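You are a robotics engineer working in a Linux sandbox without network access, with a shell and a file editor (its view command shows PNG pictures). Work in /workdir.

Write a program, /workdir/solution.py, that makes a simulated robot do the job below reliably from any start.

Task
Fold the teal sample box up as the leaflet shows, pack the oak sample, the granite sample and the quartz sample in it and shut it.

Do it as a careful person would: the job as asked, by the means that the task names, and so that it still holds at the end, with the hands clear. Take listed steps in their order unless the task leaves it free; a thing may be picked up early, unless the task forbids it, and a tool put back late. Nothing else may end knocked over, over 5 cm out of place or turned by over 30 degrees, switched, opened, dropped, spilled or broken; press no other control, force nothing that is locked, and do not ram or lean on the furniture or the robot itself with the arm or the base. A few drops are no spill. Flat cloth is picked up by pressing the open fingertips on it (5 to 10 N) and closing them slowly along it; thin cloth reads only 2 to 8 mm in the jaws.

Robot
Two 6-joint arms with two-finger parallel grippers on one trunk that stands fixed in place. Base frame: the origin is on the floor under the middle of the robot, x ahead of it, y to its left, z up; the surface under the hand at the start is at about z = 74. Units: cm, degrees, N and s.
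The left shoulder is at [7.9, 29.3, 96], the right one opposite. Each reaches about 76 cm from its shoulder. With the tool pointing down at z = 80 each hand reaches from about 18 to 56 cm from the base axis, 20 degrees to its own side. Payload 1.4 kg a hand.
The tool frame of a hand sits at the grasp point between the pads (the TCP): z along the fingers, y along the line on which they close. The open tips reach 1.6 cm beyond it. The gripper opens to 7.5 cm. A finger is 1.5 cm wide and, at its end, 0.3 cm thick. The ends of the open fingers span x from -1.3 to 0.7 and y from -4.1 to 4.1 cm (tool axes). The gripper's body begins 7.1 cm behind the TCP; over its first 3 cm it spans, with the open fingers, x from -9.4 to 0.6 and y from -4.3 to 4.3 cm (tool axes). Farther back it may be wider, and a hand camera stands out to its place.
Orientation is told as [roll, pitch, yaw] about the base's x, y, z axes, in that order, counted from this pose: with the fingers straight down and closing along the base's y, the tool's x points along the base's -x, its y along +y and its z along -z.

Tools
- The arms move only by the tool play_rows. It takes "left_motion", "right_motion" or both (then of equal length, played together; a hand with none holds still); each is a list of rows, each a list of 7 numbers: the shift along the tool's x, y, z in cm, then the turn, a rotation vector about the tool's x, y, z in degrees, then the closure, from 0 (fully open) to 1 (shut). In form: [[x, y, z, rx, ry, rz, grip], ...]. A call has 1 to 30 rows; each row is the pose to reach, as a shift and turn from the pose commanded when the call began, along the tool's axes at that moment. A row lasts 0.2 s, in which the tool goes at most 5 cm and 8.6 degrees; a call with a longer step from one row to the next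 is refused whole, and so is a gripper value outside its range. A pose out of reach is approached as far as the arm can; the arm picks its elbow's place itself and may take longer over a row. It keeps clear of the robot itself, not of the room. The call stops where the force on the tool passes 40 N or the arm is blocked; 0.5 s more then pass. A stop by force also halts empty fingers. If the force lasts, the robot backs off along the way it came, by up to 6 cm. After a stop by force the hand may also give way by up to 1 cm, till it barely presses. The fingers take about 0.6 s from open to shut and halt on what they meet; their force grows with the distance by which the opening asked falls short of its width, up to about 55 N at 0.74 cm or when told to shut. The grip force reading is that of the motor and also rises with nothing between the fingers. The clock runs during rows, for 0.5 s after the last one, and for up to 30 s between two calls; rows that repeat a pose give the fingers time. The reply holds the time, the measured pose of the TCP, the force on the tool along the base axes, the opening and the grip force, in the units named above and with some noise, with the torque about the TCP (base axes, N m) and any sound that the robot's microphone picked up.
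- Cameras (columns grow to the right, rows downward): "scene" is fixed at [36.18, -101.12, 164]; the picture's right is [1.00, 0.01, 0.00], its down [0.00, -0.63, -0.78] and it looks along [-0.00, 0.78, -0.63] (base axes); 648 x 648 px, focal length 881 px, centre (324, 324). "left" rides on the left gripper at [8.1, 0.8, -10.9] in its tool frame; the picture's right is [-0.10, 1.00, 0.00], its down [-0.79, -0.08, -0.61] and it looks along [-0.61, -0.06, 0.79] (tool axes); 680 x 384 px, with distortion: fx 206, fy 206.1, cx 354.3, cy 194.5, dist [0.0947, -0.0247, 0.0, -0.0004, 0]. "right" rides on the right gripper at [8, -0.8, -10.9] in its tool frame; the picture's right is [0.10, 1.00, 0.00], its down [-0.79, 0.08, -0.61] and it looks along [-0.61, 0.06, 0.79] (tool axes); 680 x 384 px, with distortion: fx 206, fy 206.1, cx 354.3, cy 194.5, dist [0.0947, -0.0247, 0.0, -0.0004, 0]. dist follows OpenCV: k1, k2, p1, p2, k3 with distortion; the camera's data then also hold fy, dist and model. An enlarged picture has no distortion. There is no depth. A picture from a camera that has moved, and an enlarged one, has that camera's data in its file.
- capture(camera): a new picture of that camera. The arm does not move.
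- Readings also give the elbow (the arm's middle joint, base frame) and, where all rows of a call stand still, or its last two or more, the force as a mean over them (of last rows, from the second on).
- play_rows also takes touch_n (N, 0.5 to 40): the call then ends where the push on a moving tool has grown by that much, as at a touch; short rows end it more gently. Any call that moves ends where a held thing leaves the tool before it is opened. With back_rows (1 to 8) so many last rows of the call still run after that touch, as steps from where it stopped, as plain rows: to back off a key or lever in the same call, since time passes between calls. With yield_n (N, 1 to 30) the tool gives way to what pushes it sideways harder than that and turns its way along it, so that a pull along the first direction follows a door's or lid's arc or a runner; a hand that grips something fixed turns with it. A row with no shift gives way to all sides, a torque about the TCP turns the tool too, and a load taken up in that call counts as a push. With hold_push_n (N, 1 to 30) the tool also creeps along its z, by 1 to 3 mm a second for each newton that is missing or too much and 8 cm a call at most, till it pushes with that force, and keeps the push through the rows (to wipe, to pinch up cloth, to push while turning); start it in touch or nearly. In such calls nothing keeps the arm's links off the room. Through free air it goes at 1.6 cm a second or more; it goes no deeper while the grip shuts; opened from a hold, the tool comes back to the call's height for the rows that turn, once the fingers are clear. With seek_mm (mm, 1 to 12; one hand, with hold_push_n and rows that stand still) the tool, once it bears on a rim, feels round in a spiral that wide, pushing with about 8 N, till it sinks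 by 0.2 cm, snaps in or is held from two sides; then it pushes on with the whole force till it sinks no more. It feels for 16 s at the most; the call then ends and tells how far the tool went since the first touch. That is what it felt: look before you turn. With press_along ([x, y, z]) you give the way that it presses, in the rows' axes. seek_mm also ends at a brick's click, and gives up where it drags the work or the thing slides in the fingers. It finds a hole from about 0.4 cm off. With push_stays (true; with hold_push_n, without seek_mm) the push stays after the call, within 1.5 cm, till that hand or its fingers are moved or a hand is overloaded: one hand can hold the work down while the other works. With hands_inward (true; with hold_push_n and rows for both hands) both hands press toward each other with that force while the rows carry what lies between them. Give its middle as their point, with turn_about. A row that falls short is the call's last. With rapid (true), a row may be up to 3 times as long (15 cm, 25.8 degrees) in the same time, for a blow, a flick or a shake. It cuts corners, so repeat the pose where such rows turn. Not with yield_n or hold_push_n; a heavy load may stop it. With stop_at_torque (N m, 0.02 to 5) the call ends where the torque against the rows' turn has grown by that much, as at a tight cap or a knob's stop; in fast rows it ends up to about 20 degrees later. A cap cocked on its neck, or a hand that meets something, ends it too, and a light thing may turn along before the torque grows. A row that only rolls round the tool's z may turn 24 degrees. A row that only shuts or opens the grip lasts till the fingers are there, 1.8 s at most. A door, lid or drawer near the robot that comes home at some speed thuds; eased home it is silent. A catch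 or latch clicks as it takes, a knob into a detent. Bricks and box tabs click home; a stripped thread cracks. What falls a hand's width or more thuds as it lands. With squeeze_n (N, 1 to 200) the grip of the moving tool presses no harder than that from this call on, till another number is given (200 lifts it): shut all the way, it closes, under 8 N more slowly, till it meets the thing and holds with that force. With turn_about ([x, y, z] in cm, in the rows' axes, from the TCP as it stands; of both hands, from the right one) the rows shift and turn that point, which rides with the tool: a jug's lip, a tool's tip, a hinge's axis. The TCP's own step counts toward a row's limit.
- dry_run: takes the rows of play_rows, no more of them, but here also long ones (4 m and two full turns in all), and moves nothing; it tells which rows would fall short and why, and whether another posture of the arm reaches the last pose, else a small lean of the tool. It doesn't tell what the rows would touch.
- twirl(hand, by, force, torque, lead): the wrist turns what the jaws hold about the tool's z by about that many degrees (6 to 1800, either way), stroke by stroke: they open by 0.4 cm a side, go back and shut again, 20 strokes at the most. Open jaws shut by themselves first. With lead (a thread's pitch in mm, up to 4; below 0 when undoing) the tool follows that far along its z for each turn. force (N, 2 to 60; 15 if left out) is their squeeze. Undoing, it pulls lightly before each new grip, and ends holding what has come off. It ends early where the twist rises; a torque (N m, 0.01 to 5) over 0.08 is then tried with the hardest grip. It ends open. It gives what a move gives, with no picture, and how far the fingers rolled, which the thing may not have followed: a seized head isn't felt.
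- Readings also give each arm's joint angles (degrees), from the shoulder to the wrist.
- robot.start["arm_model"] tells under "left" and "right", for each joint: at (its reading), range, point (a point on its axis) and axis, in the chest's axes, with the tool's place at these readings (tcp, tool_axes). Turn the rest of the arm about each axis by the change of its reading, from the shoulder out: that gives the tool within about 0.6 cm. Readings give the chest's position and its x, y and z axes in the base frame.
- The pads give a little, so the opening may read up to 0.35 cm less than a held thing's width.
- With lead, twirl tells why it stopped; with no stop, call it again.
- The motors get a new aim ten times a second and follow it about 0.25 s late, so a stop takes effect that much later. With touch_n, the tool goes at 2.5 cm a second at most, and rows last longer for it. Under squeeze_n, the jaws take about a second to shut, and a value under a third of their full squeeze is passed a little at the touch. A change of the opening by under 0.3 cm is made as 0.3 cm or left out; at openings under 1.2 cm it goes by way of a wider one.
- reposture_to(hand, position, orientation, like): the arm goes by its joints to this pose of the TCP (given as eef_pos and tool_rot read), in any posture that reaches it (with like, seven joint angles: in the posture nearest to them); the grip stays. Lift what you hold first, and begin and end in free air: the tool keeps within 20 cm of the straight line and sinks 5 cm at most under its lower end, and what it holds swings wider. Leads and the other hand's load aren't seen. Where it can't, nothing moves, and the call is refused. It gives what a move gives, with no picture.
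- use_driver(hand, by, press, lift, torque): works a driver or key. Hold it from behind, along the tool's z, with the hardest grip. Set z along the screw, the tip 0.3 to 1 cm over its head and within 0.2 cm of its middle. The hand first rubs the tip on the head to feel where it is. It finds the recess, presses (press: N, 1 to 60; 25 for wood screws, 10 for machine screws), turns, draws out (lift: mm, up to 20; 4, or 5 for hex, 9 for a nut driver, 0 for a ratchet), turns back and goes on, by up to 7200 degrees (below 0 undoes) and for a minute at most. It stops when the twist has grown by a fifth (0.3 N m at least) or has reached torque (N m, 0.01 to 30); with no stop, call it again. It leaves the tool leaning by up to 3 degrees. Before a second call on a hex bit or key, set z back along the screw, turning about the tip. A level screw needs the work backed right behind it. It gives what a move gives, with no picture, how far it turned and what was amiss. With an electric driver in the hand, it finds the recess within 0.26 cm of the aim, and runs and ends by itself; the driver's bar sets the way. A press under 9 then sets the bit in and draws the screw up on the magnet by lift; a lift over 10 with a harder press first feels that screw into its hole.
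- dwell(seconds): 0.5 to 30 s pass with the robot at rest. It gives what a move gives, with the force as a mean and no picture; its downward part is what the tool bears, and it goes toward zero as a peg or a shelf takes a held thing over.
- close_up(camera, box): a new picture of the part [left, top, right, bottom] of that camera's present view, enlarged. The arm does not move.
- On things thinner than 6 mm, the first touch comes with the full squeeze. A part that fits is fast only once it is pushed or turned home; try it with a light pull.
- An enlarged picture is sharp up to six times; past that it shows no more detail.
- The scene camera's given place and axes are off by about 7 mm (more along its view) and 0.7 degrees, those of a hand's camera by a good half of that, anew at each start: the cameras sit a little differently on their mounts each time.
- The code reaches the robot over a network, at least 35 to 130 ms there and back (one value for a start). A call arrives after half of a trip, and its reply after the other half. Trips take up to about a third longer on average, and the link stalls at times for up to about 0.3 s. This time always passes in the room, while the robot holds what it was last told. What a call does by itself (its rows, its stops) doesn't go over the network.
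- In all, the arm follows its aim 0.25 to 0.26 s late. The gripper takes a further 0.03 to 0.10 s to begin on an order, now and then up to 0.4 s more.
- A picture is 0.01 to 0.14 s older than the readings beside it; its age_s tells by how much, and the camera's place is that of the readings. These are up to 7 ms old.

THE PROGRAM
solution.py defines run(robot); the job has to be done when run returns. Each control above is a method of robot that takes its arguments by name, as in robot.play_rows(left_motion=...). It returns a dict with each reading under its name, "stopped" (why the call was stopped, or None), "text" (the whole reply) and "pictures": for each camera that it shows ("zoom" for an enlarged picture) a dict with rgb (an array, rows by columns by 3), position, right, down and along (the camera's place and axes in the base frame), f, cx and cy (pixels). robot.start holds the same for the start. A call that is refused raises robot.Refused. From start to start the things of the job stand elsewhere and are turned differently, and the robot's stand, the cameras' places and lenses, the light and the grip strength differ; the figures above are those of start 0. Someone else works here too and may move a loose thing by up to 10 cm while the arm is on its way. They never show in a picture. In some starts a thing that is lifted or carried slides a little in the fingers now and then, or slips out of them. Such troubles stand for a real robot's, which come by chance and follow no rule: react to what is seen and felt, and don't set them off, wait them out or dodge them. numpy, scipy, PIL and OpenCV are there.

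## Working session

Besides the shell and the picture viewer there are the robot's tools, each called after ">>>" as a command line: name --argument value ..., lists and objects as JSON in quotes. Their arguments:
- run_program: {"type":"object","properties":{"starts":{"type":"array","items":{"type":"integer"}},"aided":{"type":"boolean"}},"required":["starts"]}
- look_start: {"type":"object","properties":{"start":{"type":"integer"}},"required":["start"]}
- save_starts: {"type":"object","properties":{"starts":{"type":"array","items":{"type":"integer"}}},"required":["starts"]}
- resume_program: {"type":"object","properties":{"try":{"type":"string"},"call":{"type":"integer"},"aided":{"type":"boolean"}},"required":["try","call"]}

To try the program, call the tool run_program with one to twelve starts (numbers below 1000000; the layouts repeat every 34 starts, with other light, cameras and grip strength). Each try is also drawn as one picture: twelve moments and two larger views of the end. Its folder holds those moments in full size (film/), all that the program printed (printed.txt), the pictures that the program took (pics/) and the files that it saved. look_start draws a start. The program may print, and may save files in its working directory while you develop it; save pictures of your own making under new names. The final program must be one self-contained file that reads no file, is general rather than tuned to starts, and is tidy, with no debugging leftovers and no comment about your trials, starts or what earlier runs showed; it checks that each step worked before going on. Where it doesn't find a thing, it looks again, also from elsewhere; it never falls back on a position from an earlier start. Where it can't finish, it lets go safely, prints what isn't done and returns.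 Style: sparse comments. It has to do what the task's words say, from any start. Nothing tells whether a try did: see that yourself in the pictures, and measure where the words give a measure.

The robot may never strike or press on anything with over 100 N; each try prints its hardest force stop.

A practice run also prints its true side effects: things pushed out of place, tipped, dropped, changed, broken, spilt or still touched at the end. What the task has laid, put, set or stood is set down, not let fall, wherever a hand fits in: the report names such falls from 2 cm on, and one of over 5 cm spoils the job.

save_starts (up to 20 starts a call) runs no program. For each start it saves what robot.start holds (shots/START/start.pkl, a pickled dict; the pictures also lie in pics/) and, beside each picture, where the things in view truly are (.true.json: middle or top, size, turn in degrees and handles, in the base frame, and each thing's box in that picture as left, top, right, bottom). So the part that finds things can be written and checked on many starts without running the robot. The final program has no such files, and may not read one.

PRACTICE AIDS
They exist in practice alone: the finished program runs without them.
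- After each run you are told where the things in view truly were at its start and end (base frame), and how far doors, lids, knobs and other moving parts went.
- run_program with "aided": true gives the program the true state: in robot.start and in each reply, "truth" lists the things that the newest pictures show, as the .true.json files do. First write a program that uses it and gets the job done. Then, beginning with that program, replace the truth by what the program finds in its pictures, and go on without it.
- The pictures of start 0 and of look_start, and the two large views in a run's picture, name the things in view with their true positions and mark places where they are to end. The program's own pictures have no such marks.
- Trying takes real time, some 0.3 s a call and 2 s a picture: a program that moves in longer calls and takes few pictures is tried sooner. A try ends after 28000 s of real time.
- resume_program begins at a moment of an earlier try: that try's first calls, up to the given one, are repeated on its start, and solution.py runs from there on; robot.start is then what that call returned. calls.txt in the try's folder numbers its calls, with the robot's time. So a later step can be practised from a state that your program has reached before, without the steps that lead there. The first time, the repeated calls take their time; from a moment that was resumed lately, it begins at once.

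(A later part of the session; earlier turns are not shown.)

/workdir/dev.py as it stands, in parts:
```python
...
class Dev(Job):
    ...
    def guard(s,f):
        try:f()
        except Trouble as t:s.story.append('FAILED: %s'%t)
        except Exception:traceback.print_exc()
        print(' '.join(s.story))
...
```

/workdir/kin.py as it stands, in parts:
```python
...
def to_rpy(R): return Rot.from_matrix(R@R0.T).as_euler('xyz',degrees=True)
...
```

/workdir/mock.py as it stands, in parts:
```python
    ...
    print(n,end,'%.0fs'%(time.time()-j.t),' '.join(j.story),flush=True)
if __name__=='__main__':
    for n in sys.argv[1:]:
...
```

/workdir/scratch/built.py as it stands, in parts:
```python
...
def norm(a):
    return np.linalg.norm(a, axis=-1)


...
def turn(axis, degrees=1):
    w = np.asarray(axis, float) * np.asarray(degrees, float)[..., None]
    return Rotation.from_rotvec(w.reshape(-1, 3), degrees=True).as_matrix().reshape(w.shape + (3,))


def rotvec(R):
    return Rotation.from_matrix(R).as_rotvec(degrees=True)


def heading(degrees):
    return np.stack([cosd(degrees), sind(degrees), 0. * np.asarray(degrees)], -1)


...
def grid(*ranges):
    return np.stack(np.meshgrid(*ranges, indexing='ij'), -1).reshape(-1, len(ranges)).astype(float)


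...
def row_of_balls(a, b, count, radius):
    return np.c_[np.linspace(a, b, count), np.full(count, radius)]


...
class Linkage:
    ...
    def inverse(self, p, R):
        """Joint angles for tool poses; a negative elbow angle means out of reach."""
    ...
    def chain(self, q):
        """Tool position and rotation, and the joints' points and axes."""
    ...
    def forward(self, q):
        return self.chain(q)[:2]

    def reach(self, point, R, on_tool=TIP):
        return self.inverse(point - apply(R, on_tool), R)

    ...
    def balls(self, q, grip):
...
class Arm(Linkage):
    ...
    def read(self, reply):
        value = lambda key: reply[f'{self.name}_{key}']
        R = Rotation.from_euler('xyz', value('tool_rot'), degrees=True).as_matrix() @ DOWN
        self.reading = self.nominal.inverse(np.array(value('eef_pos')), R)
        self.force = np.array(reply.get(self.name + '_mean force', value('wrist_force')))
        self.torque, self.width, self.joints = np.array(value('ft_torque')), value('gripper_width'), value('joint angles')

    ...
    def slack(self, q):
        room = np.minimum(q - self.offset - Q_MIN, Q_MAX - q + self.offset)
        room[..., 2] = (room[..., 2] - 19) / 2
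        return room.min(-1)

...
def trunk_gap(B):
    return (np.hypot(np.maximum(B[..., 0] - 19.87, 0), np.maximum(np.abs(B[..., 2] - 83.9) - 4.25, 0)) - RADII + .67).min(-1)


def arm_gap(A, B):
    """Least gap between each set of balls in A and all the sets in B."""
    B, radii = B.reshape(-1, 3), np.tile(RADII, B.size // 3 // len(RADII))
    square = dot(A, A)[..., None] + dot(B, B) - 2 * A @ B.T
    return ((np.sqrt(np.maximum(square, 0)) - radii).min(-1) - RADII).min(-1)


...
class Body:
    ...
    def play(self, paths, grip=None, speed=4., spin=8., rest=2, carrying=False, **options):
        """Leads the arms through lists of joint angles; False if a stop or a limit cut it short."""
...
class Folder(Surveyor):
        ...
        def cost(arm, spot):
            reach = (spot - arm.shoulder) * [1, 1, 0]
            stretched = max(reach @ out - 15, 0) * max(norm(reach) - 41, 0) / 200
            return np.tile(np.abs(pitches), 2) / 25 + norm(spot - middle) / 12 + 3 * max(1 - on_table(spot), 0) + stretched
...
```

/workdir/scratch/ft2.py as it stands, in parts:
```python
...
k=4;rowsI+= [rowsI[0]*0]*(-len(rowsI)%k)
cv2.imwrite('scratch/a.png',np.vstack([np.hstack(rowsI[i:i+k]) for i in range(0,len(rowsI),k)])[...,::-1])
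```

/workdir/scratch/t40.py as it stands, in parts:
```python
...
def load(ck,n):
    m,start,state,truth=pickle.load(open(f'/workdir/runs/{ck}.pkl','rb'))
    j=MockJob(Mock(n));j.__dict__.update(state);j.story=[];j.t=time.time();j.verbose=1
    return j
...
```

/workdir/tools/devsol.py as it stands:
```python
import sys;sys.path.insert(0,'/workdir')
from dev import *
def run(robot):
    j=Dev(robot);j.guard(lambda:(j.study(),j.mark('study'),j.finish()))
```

```bash
cd /workdir; cat > solution.py <<'E'
import sys;sys.path.insert(0,'/workdir')
from dev import *
def run(robot):
    j=Dev(robot);rng=np.random.default_rng(int(robot.start['left_eef_pos'][0]*100));D=[];L,Rt=j.arms
    def pose(arm,lo=(20,-18,71),hi=(45,45,98)):
        while True:
            R=turn(heading(rng.uniform(0,360)),48*rng.uniform()**.7)@turn(Z,rng.uniform(0,360))@DOWN
            p=rng.uniform(lo,hi)*[1,arm.side,1]
            if rng.uniform()<.6:p[2]=rng.uniform(71,82)
            q=arm.reach(p,R)
            if arm.slack(q)>4:return q
    def rows(arm,qs,last,g):
        p0,R0=arm.forward(arm.order);p,R=arm.forward(np.array(qs));p=np.r_[p,[last[0]]];R=np.r_[R,[last[1]]]
        return np.c_[(p-p0)@R0,rotvec(R0.T@R),np.full(len(p),g)].tolist()
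    def way(arm,q,n=3):
        up=arm.reach(arm.tip(q=q)+[5,0,6],arm.forward(q)[1])
        if arm.slack(up)<2:return None
        return np.r_[np.linspace(arm.order,up,n+1)[1:],[q]]
    j.play({a:[a.parked] for a in j.arms},0)
    t0=time.time()
    for arm in j.arms:
        j.play({arm:[arm.parked],arm.other:[arm.other.aside]},0)
        k=0
        while k<(600 if arm is L else 300):
            q=pose(arm);g=rng.choice([0,1,.5],p=[.4,.5,.1])
            if not 2<trunk_gap(arm.balls(q,g))<3.5:continue
            p,R=arm.forward(q);d=np.array([-1,0,rng.choice([0,0,-1,.5])]);d=d/norm(d)*7;q2=arm.inverse(p+d,R)
            if arm.slack(q2)<1 or trunk_gap(arm.balls(q2,g))>-1:continue
            w=way(arm,q)
            if w is None or trunk_gap(arm.balls(w,g)).min()<2:continue
            r=robot.dry_run(**{arm.name+'_motion':rows(arm,w,(p+d,R),g)});k+=1
            D.append(('body',arm.name,q,g,d,r['text'],None,None))
    j.play({a:[a.parked] for a in j.arms},0)
    k=0
    while k<900:
        arm=j.arms[k%2];o=arm.other
        q,qo=pose(arm,(27,-15,72),(52,25,88)),pose(o,(27,-15,72),(52,25,88));g,go=rng.choice([0,1,1,.5],2)
        A,B=arm.balls(q,g),o.balls(qo,go)
        if not 2.5<arm_gap(A,B)<5 or min(trunk_gap(A),trunk_gap(B))<3:continue
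        M=norm(A[:,None]-B)-RADII-RADII[:,None];a,b=np.unravel_index(M.argmin(),M.shape);d=B[b]-A[a];d=d/norm(d)*9
        p,R=arm.forward(q);q2=arm.inverse(p+d,R)
        if arm.slack(q2)<1 or trunk_gap(arm.balls(q2,g))<2 or arm_gap(arm.balls(q2,g),B)>-1:continue
        w,wo=np.linspace(arm.order,q,6)[1:],np.linspace(o.order,qo,6)[1:]
        if min(min(arm_gap(arm.balls(a,g),o.balls(b,go)),trunk_gap(arm.balls(a,g)),trunk_gap(o.balls(b,go))) for a,b in zip(w,wo))<2.4:continue
        r=robot.dry_run(**{arm.name+'_motion':rows(arm,w,(p+d,R),g),o.name+'_motion':rows(o,wo,o.forward(qo),go)});k+=1
        D.append(('arm',arm.name,q,g,d,r['text'],qo,go))
    pickle.dump(D,open('probes.pkl','wb'));print(len(D),time.time()-t0)
    for x in D[:3]+D[-3:]:print(x[5][:300])
E
```

```text
(no output)
```

>>> run_program --starts '[2]'

```text
start 2: the program ran to its end; ended at 401 s after 1804 calls; force stops 0; side effects: none; picture: runs/091_start2/film.png
truly, at the start (base frame, cm): teal sample box middle [38.0, 2.9, 74.1], turned 4.0 degrees; oak sample middle [39.7, 46.0, 75.0], turned 92.0 degrees; teal sample box inside top [37.9, 3.1, 74.3], turned 4.0 degrees; granite sample middle [36.8, -26.3, 75.0], turned 143.0 degrees; quartz sample middle [57.8, -21.0, 75.0], turned -96.0 degrees; teal sample box left front ear middle [26.6, -8.6, 74.1], turned to -0.0 degrees (shut 90.0, open 0.0); teal sample box left back ear middle [25.2, 12.6, 74.1], turned to 0.0 degrees (shut 90.0, open 0.0); teal sample box back wall middle [37.2, 13.5, 74.1], turned to -0.0 degrees (shut 90.0, open 0.0); teal sample box inner wall middle [39.1, -13.2, 74.1], turned to -0.0 degrees (shut 90.0, open 0.0); teal sample box wall top middle [38.9, -10.4, 74.1], turned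 to -0.0 degrees (shut 90.0, open 0.0); teal sample box front wall middle [38.7, -7.7, 74.1], turned to -0.0 degrees (shut 90.0, open 0.0); teal sample box left side middle [25.9, 2.1, 74.1], turned to 0.0 degrees (shut 90.0, open 0.0); teal sample box left lid wing middle [25.4, 23.2, 74.1], turned to 0.0 degrees (shut 90.0, open 0.0); teal sample box lid middle [36.5, 23.6, 74.1], turned to 0.0 degrees (shut 90.0, open 0.0); teal sample box right back ear middle [49.3, 14.3, 74.1], turned to 0.0 degrees (shut 90.0, open 0.0); teal sample box right lid wing middle [47.6, 24.7, 74.1], turned to 0.0 degrees (shut 90.0, open 0.0)
truly, at the end (base frame, cm): teal sample box middle [38.0, 2.9, 74.1], turned 4.0 degrees; oak sample middle [39.7, 46.0, 75.0], turned 92.0 degrees; teal sample box inside top [37.9, 3.1, 74.3], turned 4.0 degrees; granite sample middle [36.8, -26.3, 75.0], turned 143.0 degrees; quartz sample middle [57.8, -21.0, 75.0], turned -96.0 degrees; teal sample box lid flap middle [35.9, 33.2, 74.1], turned to 0.0 degrees (shut 90.0, open 0.0); teal sample box lid middle [36.5, 23.6, 74.1], turned to 0.0 degrees (shut 90.0, open 0.0); teal sample box left lid wing middle [25.4, 23.2, 74.1], turned to 0.0 degrees (shut 90.0, open 0.0); teal sample box right lid wing middle [47.6, 24.7, 74.1], turned to 0.0 degrees (shut 90.0, open 0.0); teal sample box back wall middle [37.2, 13.5, 74.1], turned to -0.0 degrees (shut 90.0, open 0.0); teal sample box left back ear middle [25.2, 12.6, 74.1], turned to 0.0 degrees (shut 90.0, open 0.0); teal sample box inner wall middle [39.1, -13.2, 74.1], turned to -0.0 degrees (shut 90.0, open 0.0); teal sample box wall top middle [38.9, -10.4, 74.1], turned to -0.0 degrees (shut 90.0, open 0.0); teal sample box left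 front ear middle [26.6, -8.6, 74.1], turned to -0.0 degrees (shut 90.0, open 0.0); teal sample box front wall middle [38.7, -7.7, 74.1], turned to -0.0 degrees (shut 90.0, open 0.0); teal sample box right back ear middle [49.3, 14.3, 74.1], turned to 0.0 degrees (shut 90.0, open 0.0)
truly, parts that move: teal sample box left front ear turns from 90 (shut) to 0 (open) degrees: -0 at the start, -0 to -0 on the way, -0 at the end; teal sample box left back ear turns from 90 (shut) to 0 (open) degrees: 0 at the start, 0 to 0 on the way, 0 at the end; teal sample box back wall turns from 90 (shut) to 0 (open) degrees: -0 at the start, -0 to -0 on the way, -0 at the end; teal sample box inner wall turns from 90 (shut) to 0 (open) degrees: -0 at the start, -0 to -0 on the way, -0 at the end; teal sample box wall top turns from 90 (shut) to 0 (open) degrees: -0 at the start, -0 to -0 on the way, -0 at the end; teal sample box front wall turns from 90 (shut) to 0 (open) degrees: -0 at the start, -0 to -0 on the way, -0 at the end; teal sample box left side turns from 90 (shut) to 0 (open) degrees: 0 at the start, 0 to 0 on the way, 0 at the end; teal sample box left lid wing turns from 90 (shut) to 0 (open) degrees: 0 at the start, 0 to 0 on the way, 0 at the end
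1800 486.506409406662
every row is in reach
every row is in reach
every row is in reach
right hand would fall short: row 6 (row 6: the arm would meet the other arm; short by 3.1 cm and 0.0 degrees; another posture of the arm reaches the last pose)
left hand would fall short: row 6 (row 6: the arm would meet the other arm; short by 7.8 cm and 0.0 degrees; another posture of the arm reaches the last pose)
right hand would fall short: row 6 (row 6: the arm would meet the other arm; short by 3.5 cm and 0.0 degrees; another posture of the arm reaches the last pose)
```

```bash
cd /workdir; cp tools/devsol.py solution.py
cat > scratch/pr.py <<'E'
import sys;sys.path.insert(0,'/workdir')
from dev import *
import re,collections
D=pickle.load(open('runs/091_start2/probes.pkl','rb'))
K={'left':Linkage([6,30,96]),'right':Linkage([6,-30,96])}
S=[];C=collections.Counter()
for kind_,h,q,g,d,txt,qo,go in D:
    last=5 if kind_=='body' else 6
    rows=re.findall(r"\(row (\d): ([^;]*); short by ([\d.]+) cm and ([\d.]+)",txt)
    key=(kind_,tuple((int(r[0])-last,r[1][-14:]) for r in rows));C[key]+=1
    p,R=K[h].forward(q)
    if not rows:S.append((kind_,h,K[h].inverse(p+d,R),g,qo,go,1))
    elif len(rows)==1 and int(rows[0][0])==last and 'meet' in rows[0][1] and ('body' in rows[0][1])==(kind_=='body'):
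        S.append((kind_,h,K[h].inverse(p+d*(1-float(rows[0][2])/norm(d)),R),g,qo,go,0))
if __name__=='__main__':
  for k,v in C.most_common(14):print(v,k)
  for kind_ in('body','arm'):
    for free in(0,1):
        r=np.array([trunk_gap(K[h].balls(q,g)) if k=='body' else arm_gap(K[h].balls(q,g),K['left' if h=='right' else 'right'].balls(qo,go)) for k,h,q,g,qo,go,f in S if k==kind_ and f==free])
        print(kind_,free,len(r),np.percentile(r,[0,1,5,25,50,75,95,99,100]))
  rows=[]
  for k,h,q,g,qo,go,f in S:
    if k=='body':
        B=K[h].balls(q,g);G=np.hypot(np.maximum(B[..., 0] - 19.87, 0), np.maximum(np.abs(B[..., 2] - 83.9) - 4.25, 0)) - RADII + .67
        i=G.argmin();rows.append([i,G[i],B[i,0],B[i,1]*(1 if h=='left' else -1),B[i,2],f,g,h=='left'])
  rows=np.array(rows)
  import matplotlib;matplotlib.use('agg');import matplotlib.pyplot as P
  f,a=P.subplots(1,3,figsize=(16,5))
  for ax,c in zip(a,(0,3,4)):ax.scatter(rows[:,c],rows[:,1],c=rows[:,5],s=6,cmap='bwr');ax.grid()
  P.tight_layout();P.savefig('scratch/a.png')
E
python scratch/pr.py
```

```text
875 ('arm', ((0, ' the other arm'),))
501 ('body', ((0, "e robot's body"),))
399 ('body', ())
8 ('arm', ())
5 ('arm', ((-1, ' the other arm'), (-1, ' the other arm')))
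5 ('arm', ((-1, ' the other arm'),))
4 ('arm', ((0, ' the other arm'), (-1, ' the other arm')))
3 ('arm', ((-1, ' the other arm'), (0, ' the other arm')))
body 0 501 [-4.  -3.5 -3.1 -2.6 -1.2 -0.   0.5  1.7  2. ]
body 1 399 [-3.8 -3.6 -3.3 -2.9 -2.4 -1.8 -1.1 -1.  -1. ]
arm 0 875 [-4.2 -3.  -2.  -0.4  0.2  0.8  2.6  3.6  4.3]
arm 1 8 [-3.6 -3.5 -3.3 -2.5 -1.2 -1.  -1.  -1.  -1. ]Traceback (most recent call last):
  File "/workdir/scratch/pr.py", line 27, in <module>
    import matplotlib;matplotlib.use('agg');import matplotlib.pyplot as P
    ^^^^^^^^^^^^^^^^^
ModuleNotFoundError: No module named 'matplotlib'
```

```bash
cd /workdir; python - <<'E'
import re
s=open('scratch/pr.py').read()
s=s[:s.index("  import matplotlib")]+'''  plot([(rows[:,c],rows[:,1],rows[:,5]) for c in (0,3,4)])
'''
s=s.replace("if __name__","""def plot(sets,path='scratch/a.png'):
    ims=[]
    for x,y,c in sets:
        im=np.full((450,520,3),255,np.uint8);fx=lambda v:int(40+(v-x.min())/np.ptp(x)*460);fy=lambda v:int(420-(v-y.min())/np.ptp(y)*400)
        for v in np.linspace(x.min(),x.max(),7):cv2.putText(im,'%.0f'%v,(fx(v)-8,445),0,.4,(0,0,0));cv2.line(im,(fx(v),20),(fx(v),420),(220,220,220))
        for v in np.arange(np.ceil(y.min()),y.max(),max(1,np.ptp(y)//10)):cv2.putText(im,'%.0f'%v,(2,fy(v)),0,.4,(0,0,0));cv2.line(im,(40,fy(v)),(500,fy(v)),(220,220,220))
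        for a,b,k in zip(x,y,c):cv2.circle(im,(fx(a),fy(b)),2,[(255,0,0),(0,0,255),(0,160,0)][int(k)],-1)
        ims.append(im)
    cv2.imwrite(path,np.hstack(ims))
if __name__""")
open('scratch/pr.py','w').write(s)
E
python scratch/pr.py | tail -1
```

```text
arm 1 8 [-3.6 -3.5 -3.3 -2.5 -1.2 -1.  -1.  -1.  -1. ]
```

View /workdir/scratch/a.png

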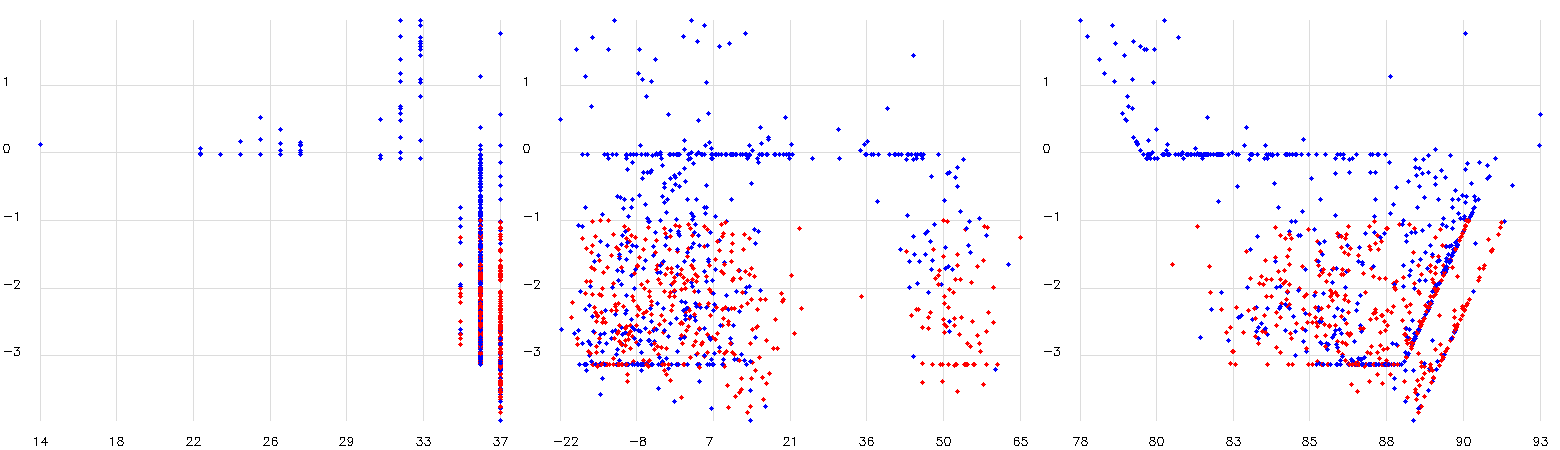

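View /workdir/start0/pics/000_scene.png

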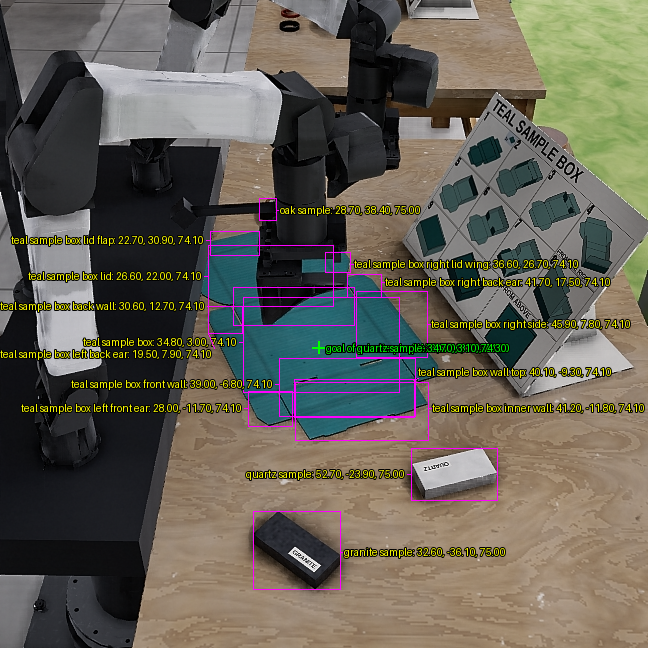

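```bash
cd /workdir; cat > scratch/gfit.py <<'E'
from pr import *
def frames(h,q,g):
    k=K[h];p,R,P,A=k.chain(q);F=[]
    for a,b in((1,2),(2,3),(3,4)):
        d=(P[b]-P[a])/norm(P[b]-P[a]);F.append((P[a],np.c_[np.cross(A[1],d),A[1],d]))
    F.append((P[4],np.c_[A[4],np.cross(A[5],A[4]),A[5]]))
    F.append((p,R));w=3.75*(1-g);m=np.diag([1,-1,1.])
    F+=[(p,R@(m if h=='right' else np.eye(3))),(p+R[:,1]*w,R),(p-R[:,1]*w,R@m)]
    return np.array([f[0] for f in F]),np.array([f[1] for f in F])
NAMES='upper fore l4 l5 tool cam finger'.split()
def prep(S):
    B=[s for s in S if s[0]=='body'];A=[s for s in S if s[0]=='arm']
    st=lambda L:(np.array([f[0] for f in L]),np.array([f[1] for f in L]))
    return dict(b=st([frames(h,q,g) for k,h,q,g,*_ in B]),bf=np.array([s[-1] for s in B]),a=st([frames(h,q,g) for k,h,q,g,*_ in A]),
      o=st([frames('left' if h=='right' else 'right',qo,go) for k,h,q,g,qo,go,f in A]),af=np.array([s[-1] for s in A]))
def expand(link):
    own=np.r_[np.arange(len(link)),np.flatnonzero(link==6)];return own,np.r_[link,[7]*(link==6).sum()].astype(int)
def world(F,own,fr,P):return F[0][:,fr]+np.einsum('nkij,kj->nki',F[1][:,fr],P[own,:3])
def evaluate(T,link,P,G,jac=True,tau=1e-3):
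    """G: X,zlo,zhi,Y,body margin"""
    own,fr=expand(link);n=len(link);rad=P[own,3]
    W=world(T['b'],own,fr,P);d=np.stack([W[...,0]-G[0],abs(W[...,1])-G[3],np.maximum(G[1]-W[...,2],W[...,2]-G[2])],-1)
    out=np.maximum(d,0);dist=norm(out)+np.minimum(d.max(-1),0)-rad-G[4];dist[:,fr==0]=99
    N=len(W);r=np.arange(N);i=dist.argmin(1);rb=dist[r,i];o=out[r,i];o=np.where((norm(o)>0)[:,None],o/(norm(o)[:,None]+1e-9),np.eye(3)[d[r,i].argmax(1)])
    hi=W[r,i,2]>(G[1]+G[2])/2;nb=o*np.c_[np.ones(N),np.sign(W[r,i,1]),np.where(hi,1,-1)]
    Jb=np.zeros((N,4*n+5));loc=np.einsum('nij,ni->nj',T['b'][1][r,fr[i]],nb)
    for c in range(3):Jb[r,4*own[i]+c]=loc[:,c]
    Jb[r,4*own[i]+3]=-1;Jb[:,4*n:]=np.c_[-o[:,0],o[:,2]*~hi,-o[:,2]*hi,-o[:,1],-np.ones(N)]
    A,B=world(T['a'],own,fr,P),world(T['o'],own,fr,P)
    M=np.sqrt(np.maximum(dot(A,A)[:,:,None]+dot(B,B)[:,None]-2*A@B.transpose(0,2,1),0))-rad[:,None]-rad
    N=len(A);r=np.arange(N);a,b=np.unravel_index(M.reshape(N,-1).argmin(1),M.shape[1:]);ra=M[r,a,b];na=A[r,a]-B[r,b];na/=norm(na)[:,None]
    Ja=np.zeros((N,4*n+5))
    for F,k,s in((T['a'],a,1),(T['o'],b,-1)):
        loc=s*np.einsum('nij,ni->nj',F[1][r,fr[k]],na)
        for c in range(3):Ja[r,4*own[k]+c]+=loc[:,c]
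        Ja[r,4*own[k]+3]-=1
    res=np.r_[rb,ra];free=np.r_[T['bf'],T['af']]>0;act=~free|(res<0)
    info=[(own[k],None,l) for k,l in zip(i,Jb)]
    return res*act,np.r_[Jb,Ja]*act[:,None],np.r_[own[i],own[a]],np.r_[own[i],own[b]]
def solve(T,link,P,G,it=15,sc=.3,P0=None):
    x=np.r_[P.ravel(),G];lam=1.;cost=lambda r:np.sqrt(1+(r/sc)**2).sum()
    r,J,*_=evaluate(T,link,P,G)
    for _ in range(it):
        w=1/np.sqrt(1+(r/sc)**2);H=J.T@(J*w[:,None]);g=J.T@(w*r)
        for _ in range(5):
            y=x-np.linalg.solve(H+lam*np.eye(len(x)),g);y[3:-5:4]=y[3:-5:4].clip(.3,8)
            r2,J2,*_=evaluate(T,link,y[:-5].reshape(-1,4),y[-5:])
            if cost(r2)<cost(r):x,r,J=y,r2,J2;lam=max(lam/2,.15);break
            lam*=4
        else:break
    return x[:-5].reshape(-1,4),x[-5:],cost(r)-len(r)
def report(T,link,P,G):
    r=evaluate(T,link,P,G)[0];n=len(T['bf']);p=lambda r:np.array2string(np.percentile(r,[0,1,5,25,75,95,99,100]),precision=2)
    return 'body %s arm %s'%(p(r[:n][T['bf']==0]),p(r[n:][T['af']==0]))
if __name__=='__main__':
    rng=np.random.default_rng(0);test=rng.uniform(size=len(S))<.15
    T,V=prep([s for s,t in zip(S,test) if not t]),prep([s for s,t in zip(S,test) if t])
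    init=[(0,0,0,z,5.5) for z in(8,15,21,26)]+[(1,0,0,z,3.5) for z in(0,5,9,13,17,21)]+[(2,0,0,0,4.5),(2,0,0,4,3.5),(3,-6.4,0,0,3.7),(3,-1.7,0,0,3.7),(3,0,0,3,3)]
    init+=[(4,x,y,-8.6,1.) for x in(-1.2,-7.6) for y in(3.26,-3.26)]+[(4,-4.4,0,z,2.5) for z in(-10,-14)]+[(5,*b[:3],1.) for b in row_of_balls([10.4, 0, -8.6], [1, 0, -12.5], 4, .75)]+[(6,*FINGER[i,:3],.8) for i in(0,2,4,7,10)]
    init=np.array(init);link=init[:,0].astype(int);P=init[:,1:];G=np.array([17.,82,88,45,1.5])
    P,G,c=solve(T,link,P,G,40);print(c,G,report(T,link,P,G),report(V,link,P,G),flush=True)
    for step in range(int(sys.argv[1])):
        r,J,a,b=evaluate(T,link,P,G);tries=[]
        for t in range(4):
            k=rng.choice(len(r),p=r.clip(0,3)**2/(r.clip(0,3)**2).sum());i=rng.choice([a[k],b[k]]);n=J[k,4*i:4*i+3];n=n/(norm(n)+1e-9)
            new=P[i].copy();rad=min(new[3],rng.uniform(.6,4));new[:3]-=n*(new[3]-rad+r[k]);new[3]=rad
            l2=np.r_[link,link[i]];tries.append((*solve(T,l2,np.r_[P,[new]],G,6),l2))
        P2,G2,c2,l2=min(tries,key=lambda t:t[2])
        if c2<c-3:P,G,c,link=P2,G2,c2,l2
        if step%5==4:
            P,G,c=solve(T,link,P,G,20)
            for i in range(len(link))[::-1]:
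                keep=np.arange(len(link))!=i
                if link[i] in(0,) or (link==link[i]).sum()<2:continue
                c2=solve(T,link[keep],P[keep],G,0)[2]
                if c2<c+2:link,P,c=link[keep],P[keep],c2
            print(step,len(link),'%.0f'%c,G,report(T,link,P,G),'\n    test',report(V,link,P,G),flush=True)
    r,J,a,b=evaluate(T,link,P,G)
    for i in np.lexsort((P[:,2],link)):print(NAMES[link[i]],P[i],(a==i).sum()+(b==i).sum())
    pickle.dump((link,P,G),open('scratch/guard.pkl','wb'))
E
PYTHONPATH=scratch timeout 560 python scratch/gfit.py 35
```

```text
Traceback (most recent call last):
  File "/workdir/scratch/gfit.py", line 1, in <module>
    from pr import *
  File "/workdir/scratch/pr.py", line 2, in <module>
    from dev import *
  File "/workdir/dev.py", line 2, in <module>
    from rig import *
  File "/workdir/rig.py", line 3, in <module>
    from arms import *
  File "/workdir/arms.py", line 1, in <module>
    from room import *
  File "/workdir/room.py", line 1, in <module>
    from sight import *
  File "/workdir/sight.py", line 1, in <module>
    from box import *
  File "/workdir/box.py", line 1, in <module>
    from core import *
  File "/workdir/core.py", line 6, in <module>
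    import cv2
ModuleNotFoundError: No module named 'cv2'
```

```bash
cd /workdir; timeout 570 python scratch/gfit.py 35
```

```text
597.456247946614 [14.7 80.  84.7 43.   1.6] body [-0.73 -0.45 -0.32 -0.1   0.14  0.42  0.72  1.19] arm [-2.48 -1.06 -0.67 -0.26  0.28  0.79  1.32  2.07] body [-1.18 -0.87 -0.48 -0.11  0.25  0.63  2.08  2.09] arm [-1.61 -1.17 -0.81 -0.37  0.42  0.85  1.55  2.2 ]
4 31 441 [15.  79.8 84.9 43.   1.2] body [-0.68 -0.42 -0.3  -0.09  0.13  0.3   0.57  1.56] arm [-2.63 -0.93 -0.58 -0.21  0.21  0.55  1.05  1.27] 
    test body [-1.15 -0.8  -0.43 -0.1   0.17  0.58  2.44  2.5 ] arm [-1.47 -1.21 -0.8  -0.33  0.26  0.63  0.94  2.13]
9 36 341 [15.3 79.5 85.1 43.2  0.8] body [-0.52 -0.42 -0.26 -0.07  0.12  0.35  0.58  1.58] arm [-1.6  -0.83 -0.45 -0.16  0.16  0.48  0.89  1.15] 
    test body [-0.97 -0.6  -0.3  -0.1   0.17  0.69  2.15  2.74] arm [-1.67 -1.08 -0.74 -0.33  0.17  0.59  1.26  2.15]
14 40 306 [15.1 79.6 85.1 43.   0.9] body [-0.51 -0.45 -0.25 -0.08  0.12  0.33  0.54  1.68] arm [-1.02 -0.68 -0.43 -0.15  0.15  0.43  0.89  1.03] 
    test body [-0.94 -0.57 -0.29 -0.07  0.17  0.73  2.32  2.9 ] arm [-1.53 -0.91 -0.69 -0.34  0.13  0.49  1.2   2.24]
19 43 282 [15.2 79.5 85.1 43.1  0.9] body [-0.5  -0.44 -0.24 -0.07  0.12  0.32  0.51  1.35] arm [-1.04 -0.73 -0.39 -0.15  0.13  0.41  0.77  1.21] 
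    test body [-0.78 -0.53 -0.32 -0.05  0.16  0.81  2.14  2.42] arm [-1.65 -1.02 -0.71 -0.35  0.15  0.55  1.2   1.66]
24 43 282 [15.1 79.5 85.1 43.1  0.9] body [-0.5  -0.44 -0.24 -0.07  0.12  0.32  0.51  1.34] arm [-1.04 -0.73 -0.39 -0.15  0.13  0.41  0.77  1.21] 
    test body [-0.79 -0.53 -0.32 -0.05  0.16  0.82  2.15  2.42] arm [-1.65 -1.02 -0.71 -0.35  0.15  0.55  1.2   1.66]
29 45 264 [15.1 79.6 85.1 43.   1. ] body [-0.5  -0.42 -0.26 -0.07  0.12  0.31  0.47  1.35] arm [-1.02 -0.68 -0.38 -0.14  0.13  0.4   0.71  1.04] 
    test body [-0.8  -0.64 -0.32 -0.06  0.14  0.79  2.18  2.41] arm [-1.12 -1.09 -0.73 -0.34  0.16  0.6   1.22  1.38]
34 45 264 [15.1 79.6 85.1 43.   1. ] body [-0.5  -0.42 -0.25 -0.07  0.12  0.31  0.47  1.35] arm [-1.02 -0.67 -0.39 -0.14  0.13  0.4   0.71  1.04] 
    test body [-0.8  -0.64 -0.32 -0.06  0.14  0.79  2.18  2.42] arm [-1.13 -1.09 -0.72 -0.34  0.16  0.59  1.22  1.37]
upper [0.  0.  8.  5.5] 0
upper [ 0.   0.  15.   5.5] 0
upper [-0.  -0.  21.   5.5] 1
upper [-2.4 -0.4 28.1  8. ] 4
fore [-3.4 -6.2  7.3  0.9] 3
fore [-2.1  0.  10.8  3.5] 11
fore [ 1.6  0.3 20.2  3. ] 3
fore [-1.7 -0.1 20.7  4.1] 16
l4 [-0.  -0.   0.4  5. ] 356
l4 [-0.7 -0.1  8.5  2.9] 137
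l5 [-7.3 -0.2 -3.3  1.6] 25
l5 [-8.8 -1.5 -2.7  0.8] 54
l5 [-8.   0.7 -2.4  1.8] 76
l5 [ 0.1 -0.  -1.3  3.2] 458
l5 [-5.  -0.  -1.1  2.8] 39
l5 [-8.9 -2.7 -0.5  0.7] 69
l5 [-7.2 -0.7 -0.3  2.6] 74
l5 [-8.1  1.7  0.   1.7] 170
l5 [-7.4  0.4  1.3  2.3] 106
l5 [-9.1 -2.2  1.7  0.6] 76
l5 [ 3.4 -0.6  3.5  1.5] 66
tool [ -9.4  -1.2 -10.5   0.5] 62
tool [-10.1   2.7  -8.2   0.3] 38
tool [-8.5  5.  -7.8  0.3] 22
tool [-6.5 -6.  -7.5  0.5] 67
tool [-7.1  6.2 -7.4  0.3] 42
tool [-10.1   3.4  -6.9   0.4] 31
tool [-9.2 -5.7 -6.7  0.8] 173
tool [-1.9  6.5 -6.5  0.5] 85
tool [-9.1  6.6 -6.   0.4] 90
tool [ 0.3 -6.4 -5.7  0.6] 121
tool [-9.3 -5.8 -4.9  0.3] 26
cam [  2.2   0.6 -13.8   0.7] 18
cam [  8.8   2.2 -13.2   0.3] 50
cam [  9.4   0.2 -12.8   0.8] 144
cam [  6.1  -0.  -12.7   0.5] 29
cam [  9.7   2.2 -12.5   0.4] 60
cam [  9.4   0.1 -11.2   0.5] 84
cam [  7.3   1.3 -11.2   1.4] 40
finger [ 1.   2.3 -5.4  0.4] 18
finger [ 1.4  2.9 -3.4  0.3] 22
finger [-8.3  1.6 -3.3  0.3] 18
finger [-3.9  3.3 -1.4  0.3] 19
finger [1.4 0.7 0.7 0.8] 14
finger [-0.3  0.7  3.6  0.5] 15
```

```bash
cd /workdir; cat > scratch/g2.py <<'E'
from gfit import *
link,P,G=pickle.load(open('scratch/guard.pkl','rb'));T=prep(S)
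r,J,a,b=evaluate(T,link,P,G);B=[s for s in S if s[0]=='body']+[s for s in S if s[0]=='arm']
for k in np.argsort(-abs(r))[:28]:
    kind_,h,q,g,qo,go,f=B[k];p,R=K[h].forward(q)
    print(kind_,h[0],'%.1f'%r[k],'free'*f,g,go,p,to_rpy(R).round(),q.round(),NAMES[link[a[k]]],P[a[k],:3],NAMES[link[b[k]]] if kind_=='arm' else '')
E
python scratch/g2.py
```

```text
arm r -3.2 free 0.5 1.0 [51.2  3.  76.8] [ -1. -25.  11.] [38. 66. 39. 53. 12. 25.] l4 [-0.  -0.   0.4] tool
body l 2.4  1.0 None [20.6 43.1 79.1] [ 18.  37. 104.] [ 59.  45.  97.  77.  11. -35.] finger [ 1.4  2.9 -3.4] 
body l 2.0  1.0 None [21.  42.3 78.9] [ 22.  43. 114.] [ 61.  49.  96.  80.  16. -38.] finger [-3.9  3.3 -1.4] 
arm l -1.8 free 0.5 0.5 [33.9  1.5 75.1] [-4. 31. 52.] [-28.  50.  87.  45.  31. -80.] l5 [ 0.1 -0.  -1.3] tool
arm l -1.5 free 1.0 0.5 [42.5  4.2 81.4] [ -8. -25. -57.] [-31.  38.  80.  42.  18.  25.] tool [-6.5 -6.  -7.5] l5
arm l 1.4  1.0 1.0 [45.6 14.4 80.7] [-12.  -4. -15.] [-17.  48.  63.  65.  12.  -2.] l4 [-0.7 -0.1  8.5] l5
arm r -1.4 free 0.5 0.0 [46.  17.7 81.9] [-42.  -3. 159.] [  50.   54.   63.   24.  -15. -102.] cam [  7.3   1.3 -11.2] cam
body l 1.4  1.0 None [20.7 43.3 82.1] [-25.  40.  68.] [65. 41. 99. 79. 27. -3.] finger [ 1.4  2.9 -3.4] 
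arm r 1.4  1.0 1.0 [37.  -9.3 77.8] [-14.  34.  90.] [ 51.  58.  67.  73.  32. -38.] l5 [-7.3 -0.2 -3.3] finger
arm l -1.1  0.0 1.0 [31.9 -2.3 72.3] [ 0. -1. 49.] [-45.  50.  82.  49.  -1. -95.] cam [  7.3   1.3 -11.2] cam
arm r -1.1  0.0 1.0 [ 33.2 -14.1  79.7] [ 32.  -5. 143.] [  40.   48.   74.   91.    3. -104.] l5 [-8.   0.7 -2.4] tool
arm l 1.1  1.0 1.0 [36.5  5.6 81.9] [  6. -11. -24.] [-40.  35.  82.  54.  -8. -17.] tool [-6.5 -6.  -7.5] l5
arm l -1.1  1.0 1.0 [ 34.6 -15.6  88. ] [  44.    9. -136.] [-69.  37.  82.  21. -21.  79.] l5 [-8.8 -1.5 -2.7] upper
arm r 1.0  0.0 1.0 [ 33.9 -20.3  79.7] [ 35. -14. 125.] [  24.   49.   74.   95.   -5. -106.] tool [-10.1   3.4  -6.9] l5
arm l -1.0  0.5 1.0 [44.6 19.5 87.9] [ 34.  25. -56.] [-33.  46.  64.  78. -40.  27.] l5 [-7.3 -0.2 -3.3] l4
arm l 1.0  0.5 1.0 [46.   8.9 79.9] [ 4. -3. 15.] [-26.  57.  47.  76.  -6. -41.] tool [ 0.3 -6.4 -5.7] l5
arm l -1.0  1.0 0.0 [45.7 11.8 80.9] [   1.   17. -100.] [-36.  55.  55.  77. -16.  64.] tool [-9.2 -5.7 -6.7] cam
body l 0.8  1.0 None [23.7 37.3 78.2] [-26.  34.  64.] [ 53.  38. 114.  56.  33. -12.] tool [-1.9  6.5 -6.5] 
arm r -0.8  0.5 0.0 [42.9 -4.6 80.4] [-9. -7. 83.] [ 39.  44.  71.  54.   1. -43.] finger [-0.3  0.7  3.6] finger
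arm r 0.8  0.5 1.0 [ 40.7 -12.7  72.6] [ 25. -15.  92.] [ 23.  64.  55.  80. -22. -76.] upper [-2.4 -0.4 28.1] l5
body r 0.8  1.0 None [28.7  3.9 73.7] [ -7.  19. 156.] [ 70.  46.  94.  34.  19. -89.] tool [ -9.4  -1.2 -10.5] 
arm r 0.8  1.0 1.0 [ 44.9 -10.4  74.8] [-40. -10.  29.] [40. 61. 62. 57. 41. 15.] l5 [-8.8 -1.5 -2.7] cam
body r -0.8  0.5 None [21.6  6.4 72.6] [ 1.  8. 96.] [ 71.  61.  61.  66.   3. -25.] tool [-1.9  6.5 -6.5] 
arm l 0.8  0.0 0.0 [48.8  5.4 77.1] [-26. -15.  27.] [-24.  44.  85.  22.   5. -49.] cam [  7.3   1.3 -11.2] tool
arm l 0.8  0.5 1.0 [34.2 11.5 79.1] [  -3.  -46. -111.] [-18.  33. 100.  55.  46.  98.] tool [-9.2 -5.7 -6.7] l5
arm l -0.8  1.0 1.0 [40.5 11.8 72.5] [  -3.    4. -109.] [-35.  51.  80.  53.  -3.  73.] l5 [-9.1 -2.2  1.7] l5
arm l -0.8  1.0 0.5 [45.9 15.9 73.7] [ 36. -32. -18.] [-34.  48.  92.  20. -43. -18.] l5 [-8.8 -1.5 -2.7] l5
arm r -0.8  1.0 1.0 [37.7 -0.3 73.5] [ 13. -33. -44.] [50. 45. 92. 31. 33. 86.] cam [  9.4   0.2 -12.8] cam
```

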